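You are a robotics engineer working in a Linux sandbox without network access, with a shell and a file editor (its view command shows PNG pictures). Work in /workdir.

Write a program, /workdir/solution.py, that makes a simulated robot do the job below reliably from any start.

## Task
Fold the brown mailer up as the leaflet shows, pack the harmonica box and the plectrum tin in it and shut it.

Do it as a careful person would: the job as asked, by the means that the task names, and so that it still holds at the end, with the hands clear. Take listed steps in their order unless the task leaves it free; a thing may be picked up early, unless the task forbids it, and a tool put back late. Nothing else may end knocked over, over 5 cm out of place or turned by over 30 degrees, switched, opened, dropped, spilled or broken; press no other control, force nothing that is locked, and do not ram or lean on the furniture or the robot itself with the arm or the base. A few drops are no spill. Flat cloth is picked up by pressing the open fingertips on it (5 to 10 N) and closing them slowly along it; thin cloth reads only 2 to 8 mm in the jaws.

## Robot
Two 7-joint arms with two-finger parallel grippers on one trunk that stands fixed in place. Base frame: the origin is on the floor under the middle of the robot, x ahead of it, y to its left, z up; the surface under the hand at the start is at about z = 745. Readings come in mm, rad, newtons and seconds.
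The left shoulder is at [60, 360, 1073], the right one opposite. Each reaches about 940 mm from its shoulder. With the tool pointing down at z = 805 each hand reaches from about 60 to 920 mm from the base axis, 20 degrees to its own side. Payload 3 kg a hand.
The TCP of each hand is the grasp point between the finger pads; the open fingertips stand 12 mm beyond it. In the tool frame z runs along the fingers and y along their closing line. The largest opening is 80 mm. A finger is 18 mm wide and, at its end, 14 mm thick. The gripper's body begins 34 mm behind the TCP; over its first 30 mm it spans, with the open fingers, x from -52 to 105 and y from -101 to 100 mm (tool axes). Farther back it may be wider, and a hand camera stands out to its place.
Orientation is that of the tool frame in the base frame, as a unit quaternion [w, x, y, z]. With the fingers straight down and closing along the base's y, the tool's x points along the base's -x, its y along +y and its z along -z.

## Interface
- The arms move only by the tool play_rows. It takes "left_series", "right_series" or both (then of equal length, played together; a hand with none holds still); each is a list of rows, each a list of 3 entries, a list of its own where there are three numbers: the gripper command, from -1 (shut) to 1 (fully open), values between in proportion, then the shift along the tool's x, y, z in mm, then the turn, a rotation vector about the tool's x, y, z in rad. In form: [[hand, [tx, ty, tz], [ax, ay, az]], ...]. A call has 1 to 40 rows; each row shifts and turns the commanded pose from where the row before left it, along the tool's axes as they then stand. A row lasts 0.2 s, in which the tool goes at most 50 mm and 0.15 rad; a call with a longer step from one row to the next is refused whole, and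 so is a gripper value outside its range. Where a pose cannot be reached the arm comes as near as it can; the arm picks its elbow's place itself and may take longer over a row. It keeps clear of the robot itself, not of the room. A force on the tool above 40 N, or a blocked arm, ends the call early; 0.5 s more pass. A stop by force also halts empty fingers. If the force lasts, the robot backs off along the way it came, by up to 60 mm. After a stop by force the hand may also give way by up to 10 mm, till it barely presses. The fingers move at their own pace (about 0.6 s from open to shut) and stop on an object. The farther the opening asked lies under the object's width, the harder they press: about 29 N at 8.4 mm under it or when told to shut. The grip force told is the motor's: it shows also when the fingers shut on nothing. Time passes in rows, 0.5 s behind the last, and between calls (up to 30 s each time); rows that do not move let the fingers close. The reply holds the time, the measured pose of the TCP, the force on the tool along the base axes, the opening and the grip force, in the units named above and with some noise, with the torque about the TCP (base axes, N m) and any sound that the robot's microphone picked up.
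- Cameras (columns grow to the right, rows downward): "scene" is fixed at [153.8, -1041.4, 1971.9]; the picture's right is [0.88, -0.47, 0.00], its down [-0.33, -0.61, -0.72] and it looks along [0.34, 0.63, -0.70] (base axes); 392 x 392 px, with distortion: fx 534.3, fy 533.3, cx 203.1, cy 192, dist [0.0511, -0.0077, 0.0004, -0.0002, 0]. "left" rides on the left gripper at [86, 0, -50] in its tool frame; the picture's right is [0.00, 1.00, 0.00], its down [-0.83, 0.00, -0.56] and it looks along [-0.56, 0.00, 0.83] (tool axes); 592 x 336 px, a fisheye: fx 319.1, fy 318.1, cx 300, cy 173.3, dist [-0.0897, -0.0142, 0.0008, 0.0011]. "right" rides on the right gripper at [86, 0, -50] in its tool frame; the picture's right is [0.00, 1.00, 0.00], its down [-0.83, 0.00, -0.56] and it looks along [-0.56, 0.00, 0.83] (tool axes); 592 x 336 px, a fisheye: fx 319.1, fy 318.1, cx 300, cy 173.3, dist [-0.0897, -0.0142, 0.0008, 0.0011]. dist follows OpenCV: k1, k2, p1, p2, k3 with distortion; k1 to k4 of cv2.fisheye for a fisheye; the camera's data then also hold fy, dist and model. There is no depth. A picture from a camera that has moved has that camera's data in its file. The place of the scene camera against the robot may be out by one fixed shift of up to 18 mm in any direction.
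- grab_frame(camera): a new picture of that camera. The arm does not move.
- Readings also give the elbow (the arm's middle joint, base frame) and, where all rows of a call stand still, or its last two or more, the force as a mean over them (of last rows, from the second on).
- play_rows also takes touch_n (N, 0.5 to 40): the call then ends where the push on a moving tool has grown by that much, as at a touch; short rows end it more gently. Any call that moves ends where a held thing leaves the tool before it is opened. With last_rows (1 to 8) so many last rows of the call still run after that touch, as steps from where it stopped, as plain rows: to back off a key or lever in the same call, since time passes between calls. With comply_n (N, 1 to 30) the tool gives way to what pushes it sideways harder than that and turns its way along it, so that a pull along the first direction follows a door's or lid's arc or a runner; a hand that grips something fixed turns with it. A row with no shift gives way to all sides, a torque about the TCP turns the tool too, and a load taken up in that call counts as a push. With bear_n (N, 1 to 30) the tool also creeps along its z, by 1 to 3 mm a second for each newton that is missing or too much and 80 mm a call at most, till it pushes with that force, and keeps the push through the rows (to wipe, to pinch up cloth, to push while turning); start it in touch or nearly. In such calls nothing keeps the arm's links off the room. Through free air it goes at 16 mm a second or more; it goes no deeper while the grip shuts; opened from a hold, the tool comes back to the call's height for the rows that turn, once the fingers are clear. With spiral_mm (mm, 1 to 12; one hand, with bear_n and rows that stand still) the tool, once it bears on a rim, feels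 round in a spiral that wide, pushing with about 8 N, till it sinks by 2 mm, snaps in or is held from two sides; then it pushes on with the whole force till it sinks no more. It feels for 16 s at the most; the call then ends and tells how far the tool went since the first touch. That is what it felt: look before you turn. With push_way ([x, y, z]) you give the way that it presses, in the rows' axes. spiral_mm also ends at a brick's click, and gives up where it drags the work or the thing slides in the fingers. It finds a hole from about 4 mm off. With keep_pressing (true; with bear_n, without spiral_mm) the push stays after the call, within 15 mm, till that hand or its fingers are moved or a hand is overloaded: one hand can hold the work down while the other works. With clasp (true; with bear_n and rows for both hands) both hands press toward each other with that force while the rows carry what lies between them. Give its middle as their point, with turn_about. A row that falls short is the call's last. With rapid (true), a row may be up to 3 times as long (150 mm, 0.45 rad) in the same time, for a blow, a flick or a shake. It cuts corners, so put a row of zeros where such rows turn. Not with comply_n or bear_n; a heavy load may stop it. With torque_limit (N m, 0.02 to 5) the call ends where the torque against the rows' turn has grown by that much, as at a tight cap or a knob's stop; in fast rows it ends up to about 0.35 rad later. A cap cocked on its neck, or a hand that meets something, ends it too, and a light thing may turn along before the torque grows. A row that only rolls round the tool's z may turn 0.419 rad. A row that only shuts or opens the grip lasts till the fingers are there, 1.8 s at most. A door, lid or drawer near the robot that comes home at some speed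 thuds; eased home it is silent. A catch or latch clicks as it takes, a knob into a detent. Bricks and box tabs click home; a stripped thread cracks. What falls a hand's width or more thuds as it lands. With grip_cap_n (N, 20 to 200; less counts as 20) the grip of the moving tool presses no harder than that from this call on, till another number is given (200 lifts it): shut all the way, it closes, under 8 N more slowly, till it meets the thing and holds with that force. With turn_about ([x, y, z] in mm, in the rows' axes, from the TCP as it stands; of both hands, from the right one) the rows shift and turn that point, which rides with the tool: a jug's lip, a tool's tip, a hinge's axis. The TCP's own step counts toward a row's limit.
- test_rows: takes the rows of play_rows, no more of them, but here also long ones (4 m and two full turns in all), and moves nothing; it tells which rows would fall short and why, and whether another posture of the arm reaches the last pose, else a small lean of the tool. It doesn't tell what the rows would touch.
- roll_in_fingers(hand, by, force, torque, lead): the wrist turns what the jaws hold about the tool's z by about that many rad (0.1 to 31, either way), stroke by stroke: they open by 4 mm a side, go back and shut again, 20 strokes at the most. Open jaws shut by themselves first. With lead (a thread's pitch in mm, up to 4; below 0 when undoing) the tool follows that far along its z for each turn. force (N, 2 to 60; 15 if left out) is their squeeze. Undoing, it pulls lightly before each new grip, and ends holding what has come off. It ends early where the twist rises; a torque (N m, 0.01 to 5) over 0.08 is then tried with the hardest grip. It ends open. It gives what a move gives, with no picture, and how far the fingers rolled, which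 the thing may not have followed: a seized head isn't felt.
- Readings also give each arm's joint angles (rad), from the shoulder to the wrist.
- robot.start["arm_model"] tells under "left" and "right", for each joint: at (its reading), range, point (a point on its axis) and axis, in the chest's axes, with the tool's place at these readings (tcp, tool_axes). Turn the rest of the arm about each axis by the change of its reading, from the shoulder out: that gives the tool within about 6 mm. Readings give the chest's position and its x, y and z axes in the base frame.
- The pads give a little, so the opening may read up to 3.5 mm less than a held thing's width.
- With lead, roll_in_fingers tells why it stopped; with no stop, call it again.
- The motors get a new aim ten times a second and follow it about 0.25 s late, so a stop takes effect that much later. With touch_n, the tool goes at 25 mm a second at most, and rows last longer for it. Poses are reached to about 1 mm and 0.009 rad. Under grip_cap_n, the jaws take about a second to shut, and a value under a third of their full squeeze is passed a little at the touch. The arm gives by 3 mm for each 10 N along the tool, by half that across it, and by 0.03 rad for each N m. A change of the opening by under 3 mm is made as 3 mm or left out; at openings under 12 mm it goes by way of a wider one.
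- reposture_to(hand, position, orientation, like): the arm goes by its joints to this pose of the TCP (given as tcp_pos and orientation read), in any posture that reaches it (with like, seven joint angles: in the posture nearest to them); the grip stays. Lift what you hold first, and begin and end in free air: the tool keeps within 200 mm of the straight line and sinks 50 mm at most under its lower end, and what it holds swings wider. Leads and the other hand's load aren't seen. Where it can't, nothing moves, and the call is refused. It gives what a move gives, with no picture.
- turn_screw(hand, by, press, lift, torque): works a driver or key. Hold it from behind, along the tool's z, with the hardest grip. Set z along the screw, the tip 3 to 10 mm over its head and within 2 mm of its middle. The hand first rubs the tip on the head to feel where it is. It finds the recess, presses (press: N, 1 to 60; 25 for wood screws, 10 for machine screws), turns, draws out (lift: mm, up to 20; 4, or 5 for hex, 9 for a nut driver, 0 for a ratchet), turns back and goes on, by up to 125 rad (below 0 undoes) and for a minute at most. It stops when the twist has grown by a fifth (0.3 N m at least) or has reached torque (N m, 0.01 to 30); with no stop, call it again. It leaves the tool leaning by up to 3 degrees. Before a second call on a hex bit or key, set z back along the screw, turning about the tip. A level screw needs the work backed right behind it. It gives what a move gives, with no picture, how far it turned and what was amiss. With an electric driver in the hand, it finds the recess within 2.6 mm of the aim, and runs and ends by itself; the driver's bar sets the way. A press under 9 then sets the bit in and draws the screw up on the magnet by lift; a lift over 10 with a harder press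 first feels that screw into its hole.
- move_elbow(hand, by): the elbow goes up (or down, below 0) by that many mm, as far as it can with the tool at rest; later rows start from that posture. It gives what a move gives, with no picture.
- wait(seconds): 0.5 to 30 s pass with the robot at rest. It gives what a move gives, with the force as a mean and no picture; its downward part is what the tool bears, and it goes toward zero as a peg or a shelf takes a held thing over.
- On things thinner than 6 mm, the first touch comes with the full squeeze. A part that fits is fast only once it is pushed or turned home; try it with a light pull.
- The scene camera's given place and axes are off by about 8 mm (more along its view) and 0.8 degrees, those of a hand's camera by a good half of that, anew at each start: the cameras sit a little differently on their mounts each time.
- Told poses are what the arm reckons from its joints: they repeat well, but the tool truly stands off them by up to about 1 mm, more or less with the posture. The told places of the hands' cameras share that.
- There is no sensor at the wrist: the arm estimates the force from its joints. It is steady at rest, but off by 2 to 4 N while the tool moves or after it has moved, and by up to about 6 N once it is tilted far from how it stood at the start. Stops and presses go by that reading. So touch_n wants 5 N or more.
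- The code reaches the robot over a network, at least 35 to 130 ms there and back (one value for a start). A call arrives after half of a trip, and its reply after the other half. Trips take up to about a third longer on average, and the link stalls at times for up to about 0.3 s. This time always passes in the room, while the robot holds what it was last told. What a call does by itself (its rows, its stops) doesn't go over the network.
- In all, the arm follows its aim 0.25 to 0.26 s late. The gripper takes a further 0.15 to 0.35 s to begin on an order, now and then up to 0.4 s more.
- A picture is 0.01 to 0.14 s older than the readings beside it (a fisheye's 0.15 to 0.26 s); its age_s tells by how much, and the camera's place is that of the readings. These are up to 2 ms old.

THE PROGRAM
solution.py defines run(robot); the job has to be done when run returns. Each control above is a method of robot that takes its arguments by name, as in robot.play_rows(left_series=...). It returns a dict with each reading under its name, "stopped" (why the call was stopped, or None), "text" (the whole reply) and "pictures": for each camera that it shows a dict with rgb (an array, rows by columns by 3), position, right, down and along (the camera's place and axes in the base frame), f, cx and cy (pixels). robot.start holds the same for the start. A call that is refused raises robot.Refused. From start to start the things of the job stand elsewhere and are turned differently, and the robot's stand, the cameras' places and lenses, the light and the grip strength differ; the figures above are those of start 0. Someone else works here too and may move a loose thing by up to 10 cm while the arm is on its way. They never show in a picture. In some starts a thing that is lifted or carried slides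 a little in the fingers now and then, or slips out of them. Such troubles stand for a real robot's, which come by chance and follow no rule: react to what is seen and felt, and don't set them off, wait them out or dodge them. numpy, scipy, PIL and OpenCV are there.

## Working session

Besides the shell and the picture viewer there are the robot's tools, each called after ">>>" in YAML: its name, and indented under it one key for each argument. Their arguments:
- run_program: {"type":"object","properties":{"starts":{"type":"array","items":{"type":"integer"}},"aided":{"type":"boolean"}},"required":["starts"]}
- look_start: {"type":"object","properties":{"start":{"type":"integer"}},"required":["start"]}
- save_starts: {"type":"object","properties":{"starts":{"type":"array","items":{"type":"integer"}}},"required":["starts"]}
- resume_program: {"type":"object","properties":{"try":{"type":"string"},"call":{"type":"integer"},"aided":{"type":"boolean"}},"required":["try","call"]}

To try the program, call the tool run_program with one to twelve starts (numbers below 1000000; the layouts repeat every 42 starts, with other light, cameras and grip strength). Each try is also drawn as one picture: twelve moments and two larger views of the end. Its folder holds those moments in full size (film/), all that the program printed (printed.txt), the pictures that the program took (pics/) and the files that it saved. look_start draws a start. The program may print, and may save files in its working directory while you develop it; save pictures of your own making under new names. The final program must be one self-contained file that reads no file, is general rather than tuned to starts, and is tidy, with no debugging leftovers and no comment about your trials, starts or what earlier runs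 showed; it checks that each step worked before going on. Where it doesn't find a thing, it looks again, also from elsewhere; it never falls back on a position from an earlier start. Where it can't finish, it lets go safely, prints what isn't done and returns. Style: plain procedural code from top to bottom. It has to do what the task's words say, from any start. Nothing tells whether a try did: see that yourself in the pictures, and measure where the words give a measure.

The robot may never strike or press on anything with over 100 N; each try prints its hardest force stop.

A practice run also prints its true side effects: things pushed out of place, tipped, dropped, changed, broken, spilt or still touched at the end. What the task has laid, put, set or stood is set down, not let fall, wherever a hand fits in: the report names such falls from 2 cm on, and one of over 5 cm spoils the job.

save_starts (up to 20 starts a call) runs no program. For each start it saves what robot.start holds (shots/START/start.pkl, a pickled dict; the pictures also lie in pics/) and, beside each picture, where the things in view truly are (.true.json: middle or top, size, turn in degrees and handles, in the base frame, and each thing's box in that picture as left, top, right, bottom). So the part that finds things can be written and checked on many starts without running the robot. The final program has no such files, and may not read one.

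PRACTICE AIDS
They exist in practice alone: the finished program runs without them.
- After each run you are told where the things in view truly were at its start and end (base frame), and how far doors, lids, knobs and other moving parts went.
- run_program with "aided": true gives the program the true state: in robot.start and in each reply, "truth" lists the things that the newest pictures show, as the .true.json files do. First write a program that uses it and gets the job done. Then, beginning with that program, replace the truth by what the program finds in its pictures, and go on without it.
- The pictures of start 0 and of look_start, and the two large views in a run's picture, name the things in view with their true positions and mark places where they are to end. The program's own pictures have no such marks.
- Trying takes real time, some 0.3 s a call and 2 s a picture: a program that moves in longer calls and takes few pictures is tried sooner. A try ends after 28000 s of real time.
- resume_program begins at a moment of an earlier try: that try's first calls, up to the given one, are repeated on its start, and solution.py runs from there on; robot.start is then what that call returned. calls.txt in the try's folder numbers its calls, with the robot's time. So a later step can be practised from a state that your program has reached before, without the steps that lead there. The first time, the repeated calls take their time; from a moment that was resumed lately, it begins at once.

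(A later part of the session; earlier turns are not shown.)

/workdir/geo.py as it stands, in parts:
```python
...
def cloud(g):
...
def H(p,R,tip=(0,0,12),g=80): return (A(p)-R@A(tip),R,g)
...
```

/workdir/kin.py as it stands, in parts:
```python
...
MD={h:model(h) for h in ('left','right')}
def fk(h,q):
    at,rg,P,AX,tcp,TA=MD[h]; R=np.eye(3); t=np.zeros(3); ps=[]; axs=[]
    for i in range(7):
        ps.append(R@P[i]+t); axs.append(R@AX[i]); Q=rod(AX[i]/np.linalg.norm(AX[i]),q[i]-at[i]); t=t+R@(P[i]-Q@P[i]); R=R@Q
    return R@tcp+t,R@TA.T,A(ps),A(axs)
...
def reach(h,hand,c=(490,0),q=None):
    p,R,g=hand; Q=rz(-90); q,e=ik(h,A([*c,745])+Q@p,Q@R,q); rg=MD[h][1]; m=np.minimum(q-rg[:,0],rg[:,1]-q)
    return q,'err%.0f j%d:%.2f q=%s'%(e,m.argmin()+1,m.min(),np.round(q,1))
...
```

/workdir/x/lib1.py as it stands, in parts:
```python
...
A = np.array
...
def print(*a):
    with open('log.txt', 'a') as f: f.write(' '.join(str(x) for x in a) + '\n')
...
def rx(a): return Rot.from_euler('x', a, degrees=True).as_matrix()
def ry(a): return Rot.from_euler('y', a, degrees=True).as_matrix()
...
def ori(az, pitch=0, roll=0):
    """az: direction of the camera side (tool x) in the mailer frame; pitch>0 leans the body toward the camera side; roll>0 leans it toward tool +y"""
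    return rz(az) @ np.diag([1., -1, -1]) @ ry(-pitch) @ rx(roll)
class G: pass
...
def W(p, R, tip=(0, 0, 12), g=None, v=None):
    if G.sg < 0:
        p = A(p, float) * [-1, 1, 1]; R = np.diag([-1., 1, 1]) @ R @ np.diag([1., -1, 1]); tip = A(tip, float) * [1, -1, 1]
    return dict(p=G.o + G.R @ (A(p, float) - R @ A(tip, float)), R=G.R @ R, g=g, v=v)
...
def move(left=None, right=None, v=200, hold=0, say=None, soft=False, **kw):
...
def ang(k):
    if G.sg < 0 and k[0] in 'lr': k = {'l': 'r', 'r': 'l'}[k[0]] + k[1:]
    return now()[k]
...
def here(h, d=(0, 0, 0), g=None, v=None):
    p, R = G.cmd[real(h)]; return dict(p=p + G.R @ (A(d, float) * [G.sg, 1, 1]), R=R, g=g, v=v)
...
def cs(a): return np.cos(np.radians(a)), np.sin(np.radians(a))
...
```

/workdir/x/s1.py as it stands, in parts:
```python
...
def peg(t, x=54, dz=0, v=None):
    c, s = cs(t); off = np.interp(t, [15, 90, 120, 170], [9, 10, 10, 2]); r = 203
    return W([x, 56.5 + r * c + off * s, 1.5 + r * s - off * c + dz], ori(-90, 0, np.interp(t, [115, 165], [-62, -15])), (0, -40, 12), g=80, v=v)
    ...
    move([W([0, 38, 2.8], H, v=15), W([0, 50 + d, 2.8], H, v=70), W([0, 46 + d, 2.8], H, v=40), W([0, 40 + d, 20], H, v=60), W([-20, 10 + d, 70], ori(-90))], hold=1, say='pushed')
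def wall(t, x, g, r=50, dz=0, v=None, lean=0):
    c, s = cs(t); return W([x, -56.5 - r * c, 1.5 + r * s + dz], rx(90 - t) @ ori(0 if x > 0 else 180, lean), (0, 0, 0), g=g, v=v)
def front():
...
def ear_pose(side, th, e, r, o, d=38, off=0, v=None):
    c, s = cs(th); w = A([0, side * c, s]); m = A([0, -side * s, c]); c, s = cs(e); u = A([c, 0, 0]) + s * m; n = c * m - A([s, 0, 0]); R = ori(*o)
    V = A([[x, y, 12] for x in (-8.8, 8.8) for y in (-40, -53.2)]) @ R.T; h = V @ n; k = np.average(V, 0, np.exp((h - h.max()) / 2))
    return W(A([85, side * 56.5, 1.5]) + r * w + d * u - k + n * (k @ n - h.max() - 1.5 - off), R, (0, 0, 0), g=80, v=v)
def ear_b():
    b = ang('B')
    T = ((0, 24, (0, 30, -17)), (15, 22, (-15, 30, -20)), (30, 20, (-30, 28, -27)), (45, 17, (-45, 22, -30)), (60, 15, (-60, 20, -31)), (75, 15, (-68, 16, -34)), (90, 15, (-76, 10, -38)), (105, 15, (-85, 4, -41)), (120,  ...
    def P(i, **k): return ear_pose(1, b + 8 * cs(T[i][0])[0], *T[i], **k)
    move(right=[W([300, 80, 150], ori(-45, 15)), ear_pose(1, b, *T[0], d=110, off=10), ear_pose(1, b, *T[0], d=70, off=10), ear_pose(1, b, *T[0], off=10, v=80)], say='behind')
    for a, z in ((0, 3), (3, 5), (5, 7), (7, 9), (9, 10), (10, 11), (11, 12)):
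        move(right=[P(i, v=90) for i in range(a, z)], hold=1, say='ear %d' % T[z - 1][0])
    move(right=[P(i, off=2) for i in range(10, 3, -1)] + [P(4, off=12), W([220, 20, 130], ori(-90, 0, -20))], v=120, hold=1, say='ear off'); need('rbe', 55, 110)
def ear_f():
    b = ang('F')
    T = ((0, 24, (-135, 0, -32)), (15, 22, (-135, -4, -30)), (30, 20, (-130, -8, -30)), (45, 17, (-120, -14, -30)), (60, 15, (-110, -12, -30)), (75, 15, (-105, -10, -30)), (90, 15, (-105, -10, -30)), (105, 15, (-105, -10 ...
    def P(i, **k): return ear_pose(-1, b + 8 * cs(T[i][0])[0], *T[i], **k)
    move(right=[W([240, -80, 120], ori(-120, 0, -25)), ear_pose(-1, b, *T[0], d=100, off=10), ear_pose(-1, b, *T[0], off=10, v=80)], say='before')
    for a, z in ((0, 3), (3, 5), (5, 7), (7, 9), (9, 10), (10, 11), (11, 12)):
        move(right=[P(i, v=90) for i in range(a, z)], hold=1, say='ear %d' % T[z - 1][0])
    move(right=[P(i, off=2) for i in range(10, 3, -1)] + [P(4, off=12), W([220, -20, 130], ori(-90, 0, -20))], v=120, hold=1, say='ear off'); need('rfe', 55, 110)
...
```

```bash
cd /workdir && ./lg
```

```text
== /workdir/runs/028_start198
0 35s tipped |l F0,-1,0 |r F2,0,1 > B=22 M0,5,22 y0 t23
1 37s in |r F1,0,1 >  M0,5,22 y0 t23
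2 39s grip |r F2,1,3 w3.1 > F=43 M-1,-11,12 y0 t12
3 41s F90 |r F0,0,1 w2.9 > F=86 M0,2,3 y0 t3
4 43s F125 |r F0,0,0 w2.9 > F=122 M0,3,3 y0 t2
5 48s open |r F1,-1,1 > F=61
6 50s F off |r F0,0,0 > 
#### end front 1 t=49.5 F=61 B=24 T=1
7 57s hold |l F-2,-3,14 > 
8 58s under |r F3,0,2 > 
9 62s to 110 |r F2,2,1 > B=105 L=8 M1,-2,3 y0 t1
10 63s to 140 |r F2,0,3 > B=135 M1,-2,1 y0 t0
11 64s to 146 |r F0,2,3 > B=137 lbe=-2 L=15 M1,-2,1 y0 t0
12 65s to 152 |r F1,1,2 > lbe=-4 L=21 M1,-2,1 y0 t0
13 69s B off |r F3,1,2 > B=72 lbe=-1 L=7
#### end over_b 1 t=69.3 F=61 B=72 lbe=-1 rbe=-1 L=7 T=2
14 74s behind |r F1,1,0 > 
15 76s ear 30 |r F3,2,0 > B=82 rbe=26
16 78s ear 60 |r F4,1,0 > B=79 rbe=57
17 79s ear 90 |r F3,1,1 > rbe=89
18 81s ear 120 |r F2,-1,1 > B=68 rbe=121
19 82s ear 135 |r F2,0,2 > B=65 rbe=135
20 83s ear 150 |r F2,-2,3 > B=62 rbe=149
21 84s ear 165 |r F2,-1,2 > B=59 rbe=163
22 89s ear off |r F1,0,1 > rbe=83
#### end ear_b 1 t=88.9 F=61 B=59 lbe=-1 rbe=83 L=6 T=1
23 92s before |r F2,-1,1 > 
24 93s ear 30 |r F2,-2,1 > F=66 rfe=24 M0,4,1 y1 t0
25 95s ear 60 |r F2,0,1 > F=68 rfe=55 M0,4,1 y1 t0
26 96s ear 90 |r F3,-1,2 > rfe=90 M0,5,1 y1 t0
27 97s ear 120 |r F1,0,1 > F=58 rfe=123 M0,4,1 y1 t0
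28 98s ear 135 |r F1,1,1 > F=55 rfe=138 M0,4,1 y1 t0
29 99s ear 150 |r F0,1,1 > rfe=154 M0,4,1 y1 t0
30 100s ear 165 |r F1,1,2 > rfe=170 M0,4,1 y1 t0
31 104s ear off |r F1,-1,0 > rfe=87 M0,3,1 y1 t0
#### end ear_f 1 t=104.1 F=53 B=59 rfe=87 lbe=-1 rbe=83 L=6 T=1
32 113s hold |r F2,-5,17 > 
#### end swap -1 t=113.4 F=52 B=59 rfe=87 lbe=-1 rbe=83 L=6 T=1
   !! ['stopped in row 15 (left hand): the force on the tool passed its limit at 40 N (the readings are from']
33 117s stopped behind |l F0,-2,3 e-67,1,-5 > 
STOP stopped in row 15 (left hand): the force on the tool passed 
```

```bash
cd /workdir && ./an 028 14 15 21 23 30 33; tail -8 runs/028_start198/calls.txt; python3 -c "
import cv2,glob
f=sorted(glob.glob('runs/028_start198/film/*'));print(f[-4:])"
```

```text
14 L [-196.    0.    4.] tip-/li=-1 tip+/li=-1 tip-/table=2 tip+/table=2
14 R [133.  37.  27.]  | gap 275
15 L [-196.    1.    4.] tip+/li=-1 tip-/li=-1 tip-/table=2 tip+/table=2
15 R [111.   8.  38.] tip-/rbe=-0 box/rw=3 | gap 249
21 L [-196.    0.    4.] tip-/li=-1 tip+/li=-1 tip-/table=2 tip+/table=2
21 R [18. 62. 51.] tip-/rbe=0 | gap 147
23 L [-196.    1.    4.] tip-/li=-1 tip+/li=-1 tip-/table=2 tip+/table=2
23 R [ 92. -60.  36.]  | gap 202
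30 L [-195.    0.    4.] tip-/li=-1 tip+/li=-1 tip-/table=2 tip+/table=2
30 R [  6. -38.  36.] tip-/rfe=-1 | gap 93
33 L [-202.   42.   18.] tip+/table=0 cam/table=3
33 R [196.   1.   6.] tip-/ri=0 tip+/ri=0 tip-/table=3 tip+/table=3 | gap 343
47 100.3 s play_rows
48 104.1 s play_rows
49 107.8 s play_rows
50 110.8 s play_rows
51 112.0 s play_rows
52 113.4 s play_rows
53 116.8 s play_rows
54 116.9 s grab_frame
['runs/028_start198/film/08_100s.png', 'runs/028_start198/film/09_108s.png', 'runs/028_start198/film/10_117s.png', 'runs/028_start198/film/11_117s.png']
```

View /workdir/runs/028_start198/film.png

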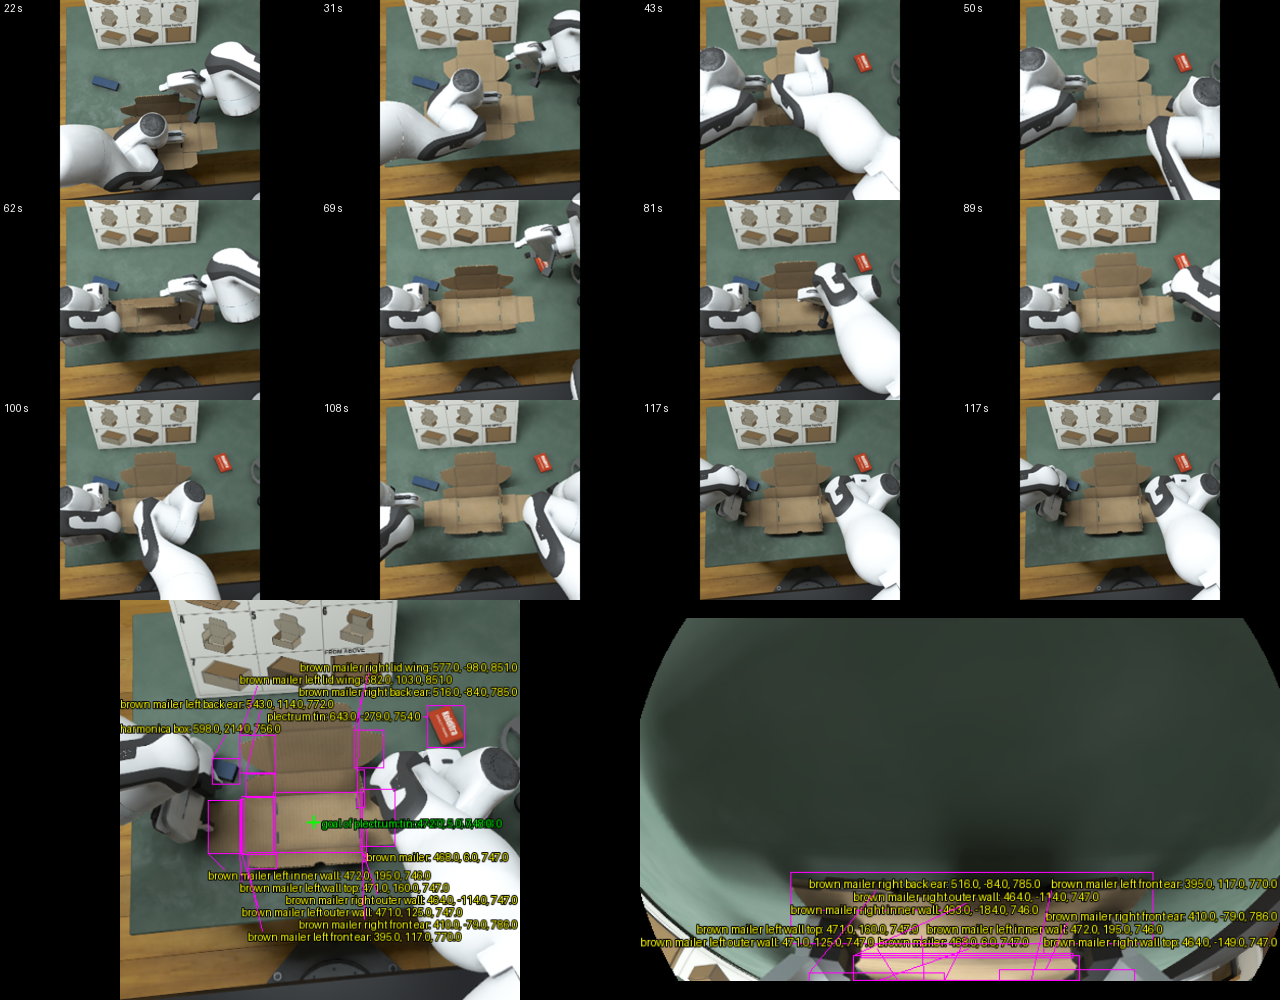

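```bash
cd /workdir
python3 - <<'E'
s=open('/workdir/x/s1.py').read()
old=s[s.index("    return W(A([85, side"):s.index("def ear_b")]
new='''    p = A([85, side * 56.5, 1.5]) + r * w + d * u - k + n * (k @ n - h.max() - 1.5 - off)
    return W(p + w * max(0, 10 - (HULL @ R.T + p)[:, 2].min()) / w[2], R, (0, 0, 0), g=80, v=v)
HULL = A([[x, s * y, z] for s in (-1, 1) for x, y, z in ((9, 53, 12), (-9, 53, 12), (22, 100, -34), (-22, 100, -34), (29, 100, -48), (-29, 100, -48), (105, 22, -40))])
'''
s=s.replace(old,new)
s=s.replace("(135, 16, (-105, 0, -43)), (150, 18, (-115, 0, -43)), (165, 18, (-120, 0, -43)))","(135, 14, (-105, 0, -43)), (155, 14, (-115, 0, -43)))")
s=s.replace("(135, 16, (-105, -10, -20)), (150, 18, (-105, -10, -18)), (165, 18, (-105, -10, -18)))","(135, 14, (-105, -10, -20)), (150, 14, (-105, -10, -18)))")
s=s.replace("((0, 3), (3, 5), (5, 7), (7, 9), (9, 10), (10, 11), (11, 12))","((0, 5), (5, 9), (9, 11))").replace("range(10, 3, -1)","range(9, 3, -1)")
open('/workdir/x/s1.py','w').write(s)
open('/workdir/x/s2.py','w').write('''def push_b():
    def Q(t, x=40, dz=0): return peg(t, x, dz)
    move(right=[W([260, 100, 200], ori(-90)), Q(45, 150), Q(45, 54)]); move(right=[Q(t, 54) for t in (60, 80, 96)], hold=1, v=120, say='B up')
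    move(right=[Q(t, 54) for t in (80, 60)] + [Q(60, 170), W([260, 0, 180], ori(-90))], hold=1, say='B off')
def hold_f():
    move([here('left', (0, 0, 80), v=100), W([-200, -60, 150], ori(-135)), wall(66, -60, 40, 110, lean=15), wall(66, -60, 40, lean=15, v=80)], [W([280, 0, 150], ori(-90))])
    move(wall(66, -60, 0, lean=15), hold=4, say='grip')
def tilted(w, a, v=None):
    c = G.o + G.R @ A([-88 * G.sg, 0, 0.]); Q = G.R @ ry(-a * G.sg) @ G.R.T
    return dict(p=c + Q @ (w['p'] - c), R=Q @ w['R'], g=None, v=v)
RY = -4
def flap(t, r=116, v=None):
    c, s = cs(t); off = 1.5 + 14 * max(0, cs(60 - t)[1])
    return W([88 + r * c + off * s, RY, 1.5 + r * s - off * c], ori(-90, 6, -30), (0, 13.2, 12), g=0, v=v)
def roll_up():
    move(tilted(wall(66, -60, 0, lean=15), 10, 40), [flap(25, 190), flap(19, 145)], hold=1, say='tilt')
    move(right=flap(19, v=60), say='under')
    move([wall(66, -60, 0, lean=15, v=40), wall(90, -60, 0, lean=15, v=80)], hold=1, say='down')
    for ts in ((30, 45), (60, 75, 90)): move(right=[flap(t, v=100) for t in ts], hold=1, say='up %d' % ts[-1])
def roll_over():
    def O(f, r, lean, g=46, v=None):
        c, s = cs(f); c2, s2 = cs(f / 2); R = ori(-90, 6, -lean); n = A([c, 0, s]); V = A([[0, g / 2, 12], [0, g / 2 + 13.2, 12]])
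        h = V @ R.T @ n; tip = np.average(V, 0, np.exp(-(h - h.min()) / 1.5))
        return W(A([88 - 6.5 * s2 - r * s, RY, 65 + 6.5 * c2 + r * c]) + n * (1.5 + tip @ R.T @ n - h.min()), R, tip, g=g, v=v)
    move(right=[O(0, 46, 30, g) for g in (12, 24, 36, 46)], v=60)
    for q in (((15, 44, 30), (30, 43, 28), (45, 42, 26)), ((60, 42, 24), (75, 41, 22), (90, 38, 20)), ((105, 37, 16), (120, 40, 10)), ((135, 46, 4, 42),)):
        move(right=[O(*k) for k in q], v=60, hold=1, say='over %d' % q[-1][0])
    def C(z, g, x=None, v=None): return W([91 - g / 2 if x is None else x, RY, z], ori(-90, 3), g=g, v=v)
    for z, g in ((30, 34), (28, 26), (27, 18)): move(right=C(z, g), v=30, hold=2, say='close %d' % g)
    move(right=C(27, 4, 84.8), v=20, hold=5, say='pinch')
    move(right=C(27, 14, 84.8), v=20, hold=3, say='ease')
    for z in (24, 22, 20): move(right=C(z, 14, 84.8), v=15, hold=2, say='palm %d' % z)
    move(right=C(20, 4, 84.8), v=20, hold=5, say='pinch')
    move(right=C(22, 30, 84.8), hold=3, say='open')
    move(right=[C(100, 30, 84.8, 80), W([220, 0, 150], ori(-90))], say='off')
    move(here('left', g=30), hold=4, say='F free')
''')
E
python3 dry.py 465,0 0 2>/dev/null; python3 dry.py 465 0 swap- ear_b- ear_f- swap push_b hold_f roll_up roll_over
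```

```text
swap-
ear_b-
ear_f-
   before lj4=0.11@3
swap
push_b
hold_f
roll_up
roll_over
   over 90 hands=19.39@4
   over 120 hands=4.29@2
   over 135 arms=168.10@2 hands=1.86@0
   close 34 arms=166.62@3 hands=0.51@1
   close 26 arms=170.54@1 hands=2.57@0
   close 18 arms=174.44@1 hands=3.09@0
   pinch hands=5.40@0
   ease hands=5.40@0
   palm 24 hands=4.64@0
   palm 22 hands=4.61@0
   palm 20 hands=5.39@0
   pinch hands=5.39@0
   open hands=4.61@0
   off hands=5.65@0
```

```bash
cd /workdir && sed -i 's/lean=15/lean=24/g; s/RY = -4/RY = -2/; s/R = ori(-90, 6, -lean)/R = ori(-90, 2, -lean)/; s/ori(-90, 3), g=g/ori(-90, 1), g=g/' x/s2.py && python3 dry.py 465 0 hold_f roll_up roll_over && ./go ear_b- ear_f- swap push_b hold_f roll_up roll_over
```

```text
hold_f
   grip lj6=0.02@18 errl=-49.91@22
roll_up
   tilt lj6=0.02@0 errl=-104.03@3
   down lj6=0.02@0 errl=-90.84@0
roll_over
   over 120 hands=14.26@2
   over 135 hands=6.71@1
   close 34 hands=7.52@0
   close 26 hands=9.14@0
   close 18 hands=12.06@0
   pinch hands=14.42@0
   ease hands=14.42@0
   palm 24 hands=14.82@0
   palm 22 hands=15.40@0
   palm 20 hands=14.80@0
   pinch hands=14.80@0
   open hands=15.40@0
   off hands=14.54@0
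```

```bash
cd /workdir && python3 - <<'E'
from kin import *
print(MD['left'][1].tolist())
for lean in (0,10,15,24):
  for t in (66,78,90):
    q=None
    for az,f in ((-90,0),(-135,.3),(-180,1)):
        R=rx((90-t)*f)@ori(az,lean*f); q,s=reach('left',(A([-60,-56.5-50*cs(t)[0],50]),R,0),(465,0),q)
    print(lean,t,s)
E
python3 - <<'E'
import pickle,numpy as np
r=pickle.load(open('/workdir/runs/028_start198/rec.pkl','rb'))
for i in (1,3,4,14,21,23): print(i,r[i]['say'],np.round(r[i]['r']['right_joint angles'],2))
E
```

```text
[[-2.86234, 2.86234], [-1.72788, 1.72788], [-2.86234, 2.86234], [0.10472, 3.03687], [-2.86234, 2.86234], [-0.57596, 3.12414], [-3.64774, 2.07694]]
0 66 err0 j4:0.54 q=[ 0.8  0.3 -0.1  2.5 -1.6  0.2  0.7]
0 78 err0 j4:0.50 q=[ 0.5  0.3  0.1  2.5 -1.   0.2  0. ]
0 90 err0 j4:0.53 q=[ 0.4  0.3  0.3  2.5 -0.3  0.3 -0.6]
10 66 err0 j4:0.58 q=[ 0.3  0.4  0.3  2.5 -2.2  0.2  1.1]
10 78 err0 j6:0.51 q=[ 0.5  0.4 -0.   2.5 -1.3 -0.1  0.3]
10 90 err0 j4:0.47 q=[ 0.1  0.4  0.5  2.6 -0.3  0.1 -0.7]
15 66 err0 j4:0.55 q=[-0.2  0.5  0.7  2.5 -2.3  0.3  1.1]
15 78 err0 j6:0.30 q=[ 0.8  0.4 -0.2  2.6 -0.8 -0.3 -0.2]
15 90 err0 j4:0.46 q=[-0.1  0.5  0.6  2.6 -0.5  0.1 -0.6]
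24 66 err0 j5:0.44 q=[-0.7  0.9  1.1  2.5 -2.4  0.5  0.7]
24 78 err0 j6:0.15 q=[ 0.4  0.4  0.1  2.7 -0.6 -0.4 -0.6]
24 90 err0 j4:0.48 q=[-0.4  0.6  0.7  2.6 -0.9 -0.  -0.4]
1 in [-1.1  -0.66  2.05  2.67 -0.47 -0.15  0.08]
3 F90 [-2.04 -0.37  2.85  2.45  0.3   0.35 -0.99]
4 F125 [-2.06 -0.67  2.64  1.97  0.69  1.23 -1.4 ]
14 behind [-2.03 -0.68  2.35  2.2   1.3   1.12 -2.24]
21 ear 165 [-1.8  -0.62  2.45  2.23  2.27  0.6  -0.7 ]
23 before [-1.22 -0.64  2.15  2.56  2.44  0.47 -0.4 ]
```

```bash
cd /workdir && python3 - <<'E'
s=open('/workdir/x/s1.py').read()
s=s.replace("v=None, lean=0):","v=None, lean=0, face=None):").replace("rx(90 - t) @ ori(0 if","rx(90 - (face or t)) @ ori(0 if")
open('/workdir/x/s1.py','w').write(s)
s=open('/workdir/x/s2.py').read()
i=s.index('def hold_f'); j=s.index('def tilted')
s=s[:i]+'''def hold_f():
    t = ang('F'); k = dict(lean=10, face=78)
    move([here('left', (0, 0, 80), v=100), W([-160, -40, 160], ori(-135)), wall(t, -56, 50, dz=70, **k), wall(t, -56, 50, v=80, **k)], [W([280, 0, 150], ori(-90))])
    move(wall(t, -56, 0, **k), hold=4, say='grip')
'''+s[j:]
s=s.replace("tilted(wall(66, -60, 0, lean=24), 10, 40)","tilted(wall(76, -56, 0, lean=10), 11, 40)").replace("[wall(66, -60, 0, lean=24, v=40), wall(90, -60, 0, lean=24, v=80)]","[wall(76, -56, 0, lean=10, v=40), wall(90, -56, 0, lean=10, v=80)]")
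s=s.replace("RY = -2","RY = 4").replace("ori(-90, 6, -30)","ori(-90, 4, -30)")
open('/workdir/x/s2.py','w').write(s)
E
python3 dry.py 465 0 ear_f- swap push_b hold_f roll_up roll_over; python3 - <<'E'
import sys; sys.path.insert(0,'/workdir')
from geo import *
from scipy.spatial import cKDTree
def gap(h1,h2):
    C=[{k:v@R.T+p for k,v in cloud(g).items()} for p,R,g in (h1,h2)]
    return sorted((round(cKDTree(a).query(b)[0].min()),i,j) for i,a in C[0].items() for j,b in C[1].items())[:4]
for lean in (0,10,15):
  for x in (-56,-62):
    for y in (-2,4):
        print(lean,x,y,gap(H([x,-56.5,51.5],ori(180,lean),(0,0,0),3),H([72,y,30],ori(-90,1),g=38)))
E
```

```text
ear_f-
   before lj4=0.11@5
swap
push_b
hold_f
roll_up
   tilt lj6=0.15@3
roll_over
   over 90 hands=19.15@4
   over 120 arms=172.17@2 hands=11.65@2
   over 135 arms=160.85@1 hands=8.74@1
   close 34 arms=158.73@3 hands=9.04@1
   close 26 arms=162.56@1 hands=12.75@0
   close 18 arms=166.35@1 hands=12.93@0
   pinch arms=168.97@3 hands=12.93@0
   ease arms=168.97@1 hands=12.93@0
   palm 24 arms=169.19@2 hands=12.88@0
   palm 22 arms=169.37@0 hands=12.68@0
   palm 20 arms=169.57@1 hands=12.80@0
   pinch arms=169.57@1 hands=12.80@0
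   open arms=169.37@0 hands=12.68@0
   off arms=168.61@0 hands=13.22@0
0 -56 -2 [(1, 'body', 'body2'), (3, 'body', 'body'), (3, 'body2', 'body2'), (7, 'box', 'body2')]
0 -56 4 [(1, 'body', 'body2'), (2, 'body2', 'body2'), (3, 'body', 'body'), (9, 'body2', 'body')]
0 -62 -2 [(4, 'body', 'body2'), (4, 'body2', 'body2'), (7, 'box', 'body2'), (8, 'box', 'body')]
0 -62 4 [(4, 'body', 'body2'), (4, 'body2', 'body2'), (9, 'body', 'body'), (10, 'body2', 'body')]
10 -56 -2 [(7, 'body', 'body2'), (7, 'body2', 'body2'), (7, 'box', 'body2'), (11, 'body', 'body')]
10 -56 4 [(7, 'body', 'body2'), (7, 'body2', 'body2'), (11, 'body', 'body'), (13, 'box', 'body2')]
10 -62 -2 [(7, 'box', 'body2'), (11, 'box', 'body'), (13, 'body', 'body2'), (13, 'body2', 'body2')]
10 -62 4 [(13, 'body', 'body2'), (13, 'body2', 'body2'), (13, 'box', 'body2'), (16, 'box', 'body')]
15 -56 -2 [(7, 'box', 'body2'), (11, 'body2', 'body2'), (12, 'body', 'body2'), (13, 'box', 'body')]
15 -56 4 [(11, 'body', 'body2'), (11, 'body2', 'body2'), (13, 'box', 'body2'), (15, 'body', 'body')]
15 -62 -2 [(7, 'box', 'body2'), (14, 'box', 'body'), (17, 'body', 'body2'), (17, 'body2', 'body2')]
15 -62 4 [(13, 'box', 'body2'), (17, 'body', 'body2'), (17, 'body2', 'body2'), (18, 'box', 'body')]
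```

```bash
cd /workdir && sed -i 's/-56, /-62, /g; s/lean=10/lean=14/g; s/wall(76,/wall(80,/g; s/face=78/face=80/; s/), 11, 40)/), 12, 40)/' x/s2.py && python3 dry.py 465 0 ear_f- swap push_b hold_f roll_up roll_over | head -12 && ./go ear_b- ear_f- swap push_b hold_f roll_up roll_over
```

```text
ear_f-
   before lj4=0.11@5
swap
push_b
hold_f
roll_up
roll_over
   over 120 hands=13.68@2
   over 135 arms=172.89@1 hands=11.69@1
   close 34 arms=170.64@3 hands=12.09@0
   close 26 arms=174.49@1 hands=13.46@0
   close 18 hands=13.62@0
```

>>> resume_program:
  try: "028_start198"
  call: 52
  aided: true

```text
start 198: the program ran to its end; ended at 183 s after 30 calls; force stops 0; side effects: band mailer front is still touched; band mailer right side is still touched; band mailer right inner is still touched; picture: runs/029_start198/film.png
truly, at the start (base frame, mm): brown mailer middle [469.0, 6.0, 746.0], turned -92.0 degrees; harmonica box middle [598.0, 214.0, 756.0], turned -112.0 degrees; brown mailer inside top [473.0, 6.0, 748.0], turned -92.0 degrees; plectrum tin middle [643.0, -279.0, 754.0], turned -165.0 degrees; brown mailer right inner wall middle [462.0, -183.0, 746.0], turned to 0.0 degrees (shut 90.0, open 0.0); brown mailer left lid wing middle [647.0, 100.0, 746.0], turned to 0.0 degrees (shut 90.0, open 0.0); brown mailer right wall top middle [463.0, -149.0, 746.0], turned to -0.0 degrees (shut 90.0, open 0.0); brown mailer left back ear middle [559.0, 113.0, 746.0], turned to 0.0 degrees (shut 90.0, open 0.0); brown mailer right outer wall middle [465.0, -114.0, 746.0], turned to -0.0 degrees (shut 90.0, open 0.0); brown mailer left inner wall middle [475.0, 195.0, 746.0], turned to 0.0 degrees (shut 90.0, open 0.0);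 reel nut middle [390.0, -405.0, 752.0], turned -90.0 degrees; brown mailer left wall top middle [474.0, 161.0, 746.0], turned to 0.0 degrees (shut 90.0, open 0.0); reel table middle [465.0, -420.0, 752.0], turned -90.0 degrees; brown mailer right front ear middle [378.0, -101.0, 746.0], turned to -0.0 degrees (shut 90.0, open 0.0); brown mailer left outer wall middle [473.0, 126.0, 746.0], turned to -0.0 degrees (shut 90.0, open 0.0); brown mailer right back ear middle [552.0, -107.0, 746.0], turned to 0.0 degrees (shut 90.0, open 0.0)
truly, at the end (base frame, mm): brown mailer middle [453.0, 7.0, 748.0], turned -91.0 degrees; harmonica box middle [601.0, 210.0, 756.0], turned -106.0 degrees; brown mailer inside top [457.0, 7.0, 750.0], turned -91.0 degrees; plectrum tin middle [643.0, -279.0, 754.0], turned -165.0 degrees; brown mailer right inner wall middle [453.0, -53.0, 799.0], turned to 82.2 degrees (shut 90.0, open 0.0); brown mailer right wall top middle [453.0, -82.0, 813.0], turned to 43.0 degrees (shut 90.0, open 0.0); brown mailer right outer wall middle [452.0, -83.0, 779.0], turned to 88.4 degrees (shut 90.0, open 0.0); brown mailer left front ear middle [422.0, 96.0, 780.0], turned to 80.1 degrees (shut 90.0, open 0.0); brown mailer right front ear middle [420.0, -78.0, 779.0], turned to 89.4 degrees (shut 90.0, open 0.0); brown mailer right back ear middle [496.0, -79.0, 784.0], turned to 89.8 degrees (shut 90.0, open 0.0); brown mailer front wall middle [396.0, 7.0, 780.0], turned to 88.5 degrees (shut 90.0, open 0.0); brown mailer left outer wall middle [454.0, 127.0, 750.0], turned to 0.7 degrees (shut 90.0, open 0.0); brown mailer back wall middle [521.0, 6.0, 777.0], turned to 68.6 degrees (shut 90.0, open 0.0); brown mailer left back ear middle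 [499.0, 95.0, 785.0], turned to 80.9 degrees (shut 90.0, open 0.0); brown mailer right lid wing middle [547.0, -96.0, 858.0], turned to 0.0 degrees (shut 90.0, open 0.0); brown mailer left wall top middle [455.0, 162.0, 750.0], turned to 1.2 degrees (shut 90.0, open 0.0)
truly, parts that move: brown mailer right inner wall turns from 90 (shut) to 0 (open) degrees: 0 at the start, 0 to 82.2 on the way, 82.2 at the end; brown mailer left lid wing turns from 90 (shut) to 0 (open) degrees: 0 at the start, 0 to 0 on the way, 0 at the end; brown mailer right wall top turns from 90 (shut) to 0 (open) degrees: -0 at the start, -0.1 to 59 on the way, 43 at the end; brown mailer left back ear turns from 90 (shut) to 0 (open) degrees: 0 at the start, -4.3 to 158.1 on the way, 80.9 at the end; brown mailer right outer wall turns from 90 (shut) to 0 (open) degrees: -0 at the start, -0 to 90.4 on the way, 88.4 at the end; brown mailer left inner wall turns from 90 (shut) to 0 (open) degrees: 0 at the start, 0 to 0.7 on the way, 0.7 at the end; brown mailer left wall top turns from 90 (shut) to 0 (open) degrees: 0 at the start, -0.1 to 1.5 on the way, 1.2 at the end; brown mailer right front ear turns from 90 (shut) to 0 (open) degrees: -0 at the start, -0 to 169.8 on the way, 89.4 at the end
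```

```bash
cd /workdir && ./lg
```

```text
== /workdir/runs/029_start198
0 117s behind |l F0,-1,0 > F=52 B=59 rfe=87 rbe=83 L=6
1 120s ear 60 |l F-2,0,0 > B=75 lbe=57
2 122s ear 120 |l F-1,-2,0 > B=66 lbe=122
3 124s ear 155 |l F-2,-3,1 > B=60 lbe=158
4 129s ear off |l F0,-2,-1 > lbe=81
#### end ear_b -1 t=128.9 F=52 B=60 rfe=87 lbe=81 rbe=83 L=6 T=1
5 132s before |l F-2,-1,1 > 
6 134s ear 60 |l F-2,-2,1 > F=70 lfe=56 M-1,3,1 y-1 t0
7 136s ear 120 |l F-2,-1,0 > F=55 lfe=127 M-1,2,1 y-1 t0
8 137s ear 150 |l F-1,0,1 > lfe=156 M-1,2,1 y-1 t0
9 140s ear off |l F0,-2,0 > lfe=80 M-1,2,1 y-1 t0
#### end ear_f -1 t=140.5 F=54 B=60 lfe=80 rfe=87 lbe=81 rbe=83 L=6 T=1
10 150s hold |l F-3,-5,14 > 
#### end swap 1 t=149.9 F=52 B=60 lfe=80 rfe=87 lbe=81 rbe=83 L=6 T=1
11 156s B up |r F3,1,1 e0,-2,-4 > B=92
12 160s B off |r F-1,1,1 e0,-2,-5 > B=73
#### end push_b 1 t=159.6 F=52 B=73 lfe=80 rfe=87 lbe=81 rbe=83 L=7 T=1
13 167s grip |l F-2,4,12 e1,3,1 w3.1 > F=77 B=71 M0,-17,1 y1 t0
#### end hold_f 1 t=166.8 F=77 B=71 lfe=80 rfe=87 lbe=81 rbe=83 L=6 T=1
14 169s tilt |l F-2,-1,1 e1,0,-4 w2.9 |r F1,0,1 e-1,-1,-5 > F=79 lo=9 lt=2 M-4,-2,20 y0 t11
15 170s under |r F6,2,0 e1,-1,-5 >  M-6,-2,19 y0 t10
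16 172s down |l F-3,-3,1 e0,0,-4 w2.9 > F=89 lo=1 ro=12 rt=9 ri=8 M-1,0,2 y0 t1
17 174s up 45 |r F3,1,1 e0,-2,-5 > ro=34 rt=11 ri=10 M-1,0,2 y0 t1
18 176s up 90 |r F1,-1,1 e0,-2,-5 > rfe=89 rbe=88 ro=86 rt=7 ri=6 M0,0,2 y0 t1
#### end roll_up 1 t=175.8 F=89 B=69 lfe=80 rfe=89 lbe=81 rbe=88 lt=1 ro=86 rt=7 ri=6 L=6 T=1
19 179s over 45 |r F2,1,2 e0,-2,-4 > rbe=94 ro=90 rt=35 ri=14 M-1,0,2 y0 t1
20 180s over 90 |r F3,-1,4 e0,-1,-3 > rbe=100 rt=59 ri=35 M-1,1,2 y0 t1
21 182s over 120 |r F1,0,4 > rbe=95 rt=43 ri=79 M-1,1,2 y0 t1
   !! ['right hand : row 1 (row 1:  meet the other arm; short by 6.0 mm and 0.052 rad)']
22 183s stopped over 135 |r F2,0,4 e2,-2,10 > rbe=90 ro=88 ri=82 M-1,1,2 y0 t1
STOP None
```

```bash
cd /workdir
python3 - <<'E'
s=open('/workdir/x/s2.py').read()
i=s.index('def hold_f'); j=s.index('def tilted')
s=s[:i]+'''LEAN = 27
def hold_f():
    k = dict(lean=LEAN)
    move([W([-160, -30, 170], ori(-135, 10)), wall(72, -60, 70, dz=70, face=90, **k), wall(72, -60, 70, dz=-2, face=90, v=80, **k), wall(90, -60, 30, dz=.5, v=60, **k)], hold=1, say='at F')
    move(wall(90, -60, 0, dz=.5, **k), hold=4, say='grip')
    move(right=[here('right', (0, 0, 60), v=100), W([280, 0, 130], ori(-90))])
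'''+s[j:]
s=s.replace("tilted(wall(80, -62, 0, lean=14), 12, 40)","tilted(wall(90, -60, 0, lean=LEAN), 15, 40)").replace("[wall(80, -62, 0, lean=14, v=40), wall(90, -62, 0, lean=14, v=80)]","wall(90, -60, 0, lean=LEAN, v=40)").replace("RY = 4","RY = 0")
open('/workdir/x/s2.py','w').write(s)
E
python3 dry.py 465 0 swap- ear_f- push_b- hold_f roll_up roll_over; ./go push_b- hold_f roll_up roll_over; grep -n "140.5" runs/029_start198/calls.txt
```

```text
swap-
ear_f-
   before lj4=0.11@4
push_b-
hold_f
roll_up
roll_over
   over 120 hands=17.28@2
   over 135 hands=9.56@1
   close 34 hands=10.32@1
   close 26 hands=12.69@0
   close 18 hands=15.83@0
   pinch hands=18.18@0
   ease hands=18.18@0
   palm 24 hands=18.74@0
   palm 22 hands=18.45@0
   palm 20 hands=18.10@0
   pinch hands=18.10@0
   open hands=18.45@0
   off hands=18.34@0
62:62 140.5 s play_rows
```

>>> resume_program:
  try: "029_start198"
  call: 62
  aided: true

```text
start 198: the program ran to its end; ended at 174 s after 15 calls; force stops 0; side effects: band mailer front is still touched; band mailer right inner is still touched; picture: runs/030_start198/film.png
truly, at the start (base frame, mm): brown mailer middle [469.0, 6.0, 746.0], turned -92.0 degrees; harmonica box middle [598.0, 214.0, 756.0], turned -112.0 degrees; brown mailer inside top [473.0, 6.0, 748.0], turned -92.0 degrees; plectrum tin middle [643.0, -279.0, 754.0], turned -165.0 degrees; brown mailer right inner wall middle [462.0, -183.0, 746.0], turned to 0.0 degrees (shut 90.0, open 0.0); brown mailer left lid wing middle [647.0, 100.0, 746.0], turned to 0.0 degrees (shut 90.0, open 0.0); brown mailer right wall top middle [463.0, -149.0, 746.0], turned to -0.0 degrees (shut 90.0, open 0.0); brown mailer left back ear middle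 [559.0, 113.0, 746.0], turned to 0.0 degrees (shut 90.0, open 0.0); brown mailer right outer wall middle [465.0, -114.0, 746.0], turned to -0.0 degrees (shut 90.0, open 0.0); brown mailer left inner wall middle [475.0, 195.0, 746.0], turned to 0.0 degrees (shut 90.0, open 0.0); reel nut middle [390.0, -405.0, 752.0], turned -90.0 degrees; brown mailer left wall top middle [474.0, 161.0, 746.0], turned to 0.0 degrees (shut 90.0, open 0.0); reel table middle [465.0, -420.0, 752.0], turned -90.0 degrees; brown mailer right front ear middle [378.0, -101.0, 746.0], turned to -0.0 degrees (shut 90.0, open 0.0); brown mailer left outer wall middle [473.0, 126.0, 746.0], turned to -0.0 degrees (shut 90.0, open 0.0); brown mailer right back ear middle [552.0, -107.0, 746.0], turned to 0.0 degrees (shut 90.0, open 0.0)
truly, at the end (base frame, mm): brown mailer middle [469.0, 5.0, 747.0], turned -92.0 degrees; harmonica box middle [601.0, 210.0, 756.0], turned -106.0 degrees; brown mailer inside top [473.0, 5.0, 748.0], turned -92.0 degrees; plectrum tin middle [643.0, -279.0, 754.0], turned -165.0 degrees; brown mailer right wall top middle [466.0, -79.0, 811.0], turned to 56.6 degrees (shut 90.0, open 0.0); brown mailer right inner wall middle [467.0, -48.0, 824.0], turned to 12.6 degrees (shut 90.0, open 0.0); brown mailer left front ear middle [440.0, 96.0, 777.0], turned to 80.1 degrees (shut 90.0, open 0.0); brown mailer right outer wall middle [466.0, -83.0, 778.0], turned to 90.4 degrees (shut 90.0, open 0.0); brown mailer right front ear middle [434.0, -78.0, 777.0], turned to 90.1 degrees (shut 90.0, open 0.0); brown mailer front wall middle [412.0, 7.0, 778.0], turned to 89.7 degrees (shut 90.0, open 0.0); brown mailer right back ear middle [510.0, -77.0, 783.0],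 turned to 98.6 degrees (shut 90.0, open 0.0); brown mailer left outer wall middle [473.0, 125.0, 747.0], turned to 0.8 degrees (shut 90.0, open 0.0); brown mailer right lid wing middle [556.0, -98.0, 859.0], turned to 0.0 degrees (shut 90.0, open 0.0); brown mailer left back ear middle [515.0, 93.0, 783.0], turned to 80.9 degrees (shut 90.0, open 0.0); brown mailer back wall middle [536.0, 3.0, 776.0], turned to 69.9 degrees (shut 90.0, open 0.0); brown mailer left wall top middle [474.0, 160.0, 747.0], turned to -0.0 degrees (shut 90.0, open 0.0)
truly, parts that move: brown mailer right inner wall turns from 90 (shut) to 0 (open) degrees: 0 at the start, -0.6 to 13.7 on the way, 12.6 at the end; brown mailer left lid wing turns from 90 (shut) to 0 (open) degrees: 0 at the start, 0 to 0 on the way, 0 at the end; brown mailer right wall top turns from 90 (shut) to 0 (open) degrees: -0 at the start, -0.8 to 56.6 on the way, 56.6 at the end; brown mailer left back ear turns from 90 (shut) to 0 (open) degrees: 0 at the start, -1.2 to 158.1 on the way, 80.9 at the end; brown mailer right outer wall turns from 90 (shut) to 0 (open) degrees: -0 at the start, -2.9 to 90.4 on the way, 90.4 at the end; brown mailer left inner wall turns from 90 (shut) to 0 (open) degrees: 0 at the start, 0 to 0.1 on the way, 0.1 at the end; brown mailer left wall top turns from 90 (shut) to 0 (open) degrees: 0 at the start, -0.1 to 0 on the way, -0 at the end; brown mailer right front ear turns from 90 (shut) to 0 (open) degrees: -0 at the start, -0 to 90.1 on the way, 90.1 at the end
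```

```bash
cd /workdir && ./lg
```

```text
== /workdir/runs/030_start198
0 147s B up |l F-2,-2,0 > F=52 B=92 lfe=80 rfe=87 lbe=81 rbe=83 L=7
1 151s B off |l F0,1,0 > B=73
#### end push_b -1 t=150.6 F=52 B=73 lfe=80 rfe=87 lbe=81 rbe=83 L=7 T=1
2 155s at F |l F0,-3,0 > F=75
3 157s grip |l F1,0,0 w2.9 > F=89
#### end hold_f 1 t=160.7 F=89 B=71 lfe=80 rfe=87 lbe=81 rbe=83 L=6 T=1
4 163s tilt |l F-1,-2,3 w2.9 |r F2,0,2 e0,-1,-5 > B=70 lo=14 M-3,-1,23 y0 t15
5 164s under |r F2,-1,2 e-1,-1,-5 > ro=-3 M-3,-1,22 y0 t14
6 166s down |l F1,0,4 w2.9 > lo=1 ro=18 rt=7 ri=6 M1,0,2 y0 t1
7 167s up 45 |r F3,0,2 e0,-1,-4 > ro=35 rt=10 ri=9 M0,0,2 y0 t1
8 169s up 90 |r F3,0,1 e0,-2,-5 > rfe=89 rbe=88 ro=85 rt=7 ri=6 M0,0,2 y0 t1
#### end roll_up 1 t=169.3 F=90 B=70 lfe=80 rfe=89 lbe=81 rbe=88 ro=85 rt=7 ri=6 L=6 T=1
9 172s over 45 |r F2,0,3 e0,-2,-4 > rbe=93 ro=90 rt=34 ri=14
   !! ['right hand : row 4 (row 4:  meet the other arm; short by 5.0 mm and 0.017 rad)']
10 174s stopped over 90 |r F4,1,3 e7,-2,9 > rbe=98 rt=57
STOP None
```

```bash
cd /workdir && cat > gd.py <<'E'
import pickle,sys,glob
from kin import *
def segd(a,b,c,d):
    t=np.linspace(0,1,25)[:,None]; return np.linalg.norm((a+t*(b-a))[:,None]-(c+t*(d-c))[None],axis=-1).min()
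def links(h,q):
    p,R,ps,ax=fk(h,A(q)); z=R[:,2]
    return {'up':(ps[1],ps[3]),'fore':(ps[3],ps[5]),'w':(ps[5],ps[6]),'fl':(ps[6],p-z*100),'hand':(p-z*100,p-z*34),'bar':(p-z*65-R[:,1]*75,p-z*65+R[:,1]*75),'cam':(p-z*55+R[:,0]*86,)*2},ps
for run,idx in eval(sys.argv[1]):
    rec=pickle.load(open(glob.glob('/workdir/runs/%s*'%run)[0]+'/rec.pkl','rb'))
    for i in idx:
        r=rec[i]['r']; L,pl=links('left',r['left_joint angles']); R,pr=links('right',r['right_joint angles'])
        d=sorted((round(segd(*L[a],*R[b])),a,b) for a in L for b in R)
        print(run,i,rec[i]['say'],' '.join('%s/%s=%d'%(a,b,x) for x,a,b in d[:14]))
        print('    ',np.round(r['left_joint angles'],1),np.round(r['right_joint angles'],1),np.round(pl[[3,5,6]]).tolist(),np.round(pr[[3,5,6]]).tolist())
E
python3 gd.py "[('029',[20,21,22]),('030',[9,10]),('023',[4,5]),('021',[4])]"
```

```text
029 20 over 90 bar/bar=114 hand/bar=125 fl/bar=126 w/bar=126 bar/hand=163 hand/hand=167 hand/cam=169 bar/cam=170 fl/cam=182 w/cam=182 fl/hand=185 w/hand=185 bar/fl=193 bar/w=193
     [ 0.2  0.4  0.5  2.6  0.5  0.  -1.4] [-1.7 -0.4  2.4  2.4  1.4  0.5 -0.5] [[228.0, 285.0, 1342.0], [311.0, 137.0, 988.0], [397.0, 94.0, 889.0]] [[140.0, -177.0, 1331.0], [369.0, -96.0, 1023.0], [449.0, -101.0, 910.0]]
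029 21 over 120 bar/bar=92 hand/bar=108 fl/bar=112 w/bar=112 bar/hand=157 hand/cam=157 hand/hand=158 bar/cam=160 bar/fl=175 bar/w=175 fl/cam=175 w/cam=175 fl/hand=181 w/hand=181
     [ 0.2  0.4  0.5  2.6  0.5  0.  -1.4] [-1.6 -0.5  2.4  2.4  1.3  0.5 -0.3] [[228.0, 284.0, 1343.0], [310.0, 137.0, 988.0], [396.0, 93.0, 889.0]] [[130.0, -152.0, 1315.0], [362.0, -79.0, 1007.0], [449.0, -86.0, 899.0]]
029 22 stopped over 135 bar/bar=94 hand/bar=109 fl/bar=114 w/bar=114 bar/hand=159 hand/cam=159 hand/hand=161 bar/cam=162 bar/fl=177 bar/w=177 fl/cam=177 w/cam=177 fl/hand=183 w/hand=183
     [ 0.2  0.4  0.5  2.6  0.5  0.  -1.4] [-1.6 -0.5  2.4  2.4  1.3  0.5 -0.3] [[228.0, 285.0, 1342.0], [311.0, 137.0, 988.0], [397.0, 94.0, 888.0]] [[130.0, -152.0, 1315.0], [362.0, -80.0, 1006.0], [449.0, -87.0, 898.0]]
030 9 over 45 bar/bar=164 hand/bar=172 fl/bar=174 w/bar=174 hand/hand=197 bar/hand=199 hand/cam=206 bar/cam=211 fore/bar=213 fl/hand=221 w/hand=221 w/cam=226 fl/cam=227 bar/fl=239
     [ 0.1  0.4  0.6  2.5  1.3  0.2 -2.3] [-1.6 -0.4  2.2  2.4  1.5  0.6 -0.6] [[237.0, 290.0, 1338.0], [348.0, 113.0, 1006.0], [416.0, 112.0, 885.0]] [[135.0, -190.0, 1341.0], [385.0, -131.0, 1044.0], [459.0, -133.0, 927.0]]
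030 10 stopped over 90 bar/bar=141 hand/bar=150 fl/bar=153 w/bar=153 hand/hand=180 bar/hand=182 hand/cam=187 bar/cam=192 fore/bar=203 fl/hand=206 w/hand=206 fl/cam=209 w/cam=209 bar/fl=218
     [ 0.1  0.4  0.6  2.5  1.3  0.2 -2.3] [-1.6 -0.5  2.2  2.4  1.5  0.6 -0.6] [[237.0, 290.0, 1338.0], [348.0, 113.0, 1006.0], [416.0, 112.0, 885.0]] [[130.0, -171.0, 1330.0], [382.0, -109.0, 1034.0], [459.0, -113.0, 920.0]]
023 4 hold cam/hand=100 cam/bar=107 bar/bar=128 bar/hand=131 cam/fl=134 cam/w=134 w/bar=144 fl/bar=147 hand/bar=147 hand/hand=156 fl/hand=167 w/hand=167 bar/cam=178 fore/bar=179
     [ 0.3  0.5  0.4  2.4 -0.2  0.5  0.7] [-0.6 -1.   2.1  2.8  0.1 -0.1  0.1] [[255.0, 268.0, 1318.0], [377.0, 107.0, 981.0], [419.0, 45.0, 864.0]] [[-137.0, -142.0, 1216.0], [149.0, -119.0, 947.0], [230.0, -35.0, 872.0]]
023 5 F cam/hand=97 cam/bar=108 bar/hand=127 bar/bar=131 cam/fl=134 cam/w=134 w/bar=141 fl/bar=146 hand/bar=146 hand/hand=154 fl/hand=161 w/hand=161 fore/bar=173 bar/cam=175
     [ 0.3  0.5  0.4  2.4 -0.2  0.5  0.7] [-0.6 -1.   2.   2.8  0.1 -0.1  0. ] [[255.0, 268.0, 1318.0], [379.0, 106.0, 983.0], [421.0, 44.0, 866.0]] [[-132.0, -144.0, 1226.0], [154.0, -120.0, 958.0], [236.0, -36.0, 884.0]]
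021 4 B w/cam=180 fl/cam=187 hand/cam=187 bar/cam=190 bar/bar=192 fore/cam=201 w/hand=205 fl/hand=206 hand/hand=206 bar/hand=215 fl/bar=215 hand/bar=215 w/bar=215 fore/hand=233
     [ 0.5  0.4  0.3  2.5 -0.3  0.3  1. ] [-0.2  0.   0.6  2.5  1.6  0.9 -0.8] [[232.0, 246.0, 1325.0], [318.0, 99.0, 971.0], [354.0, 25.0, 860.0]] [[141.0, -325.0, 1387.0], [410.0, -191.0, 1135.0], [473.0, -128.0, 1029.0]]
```

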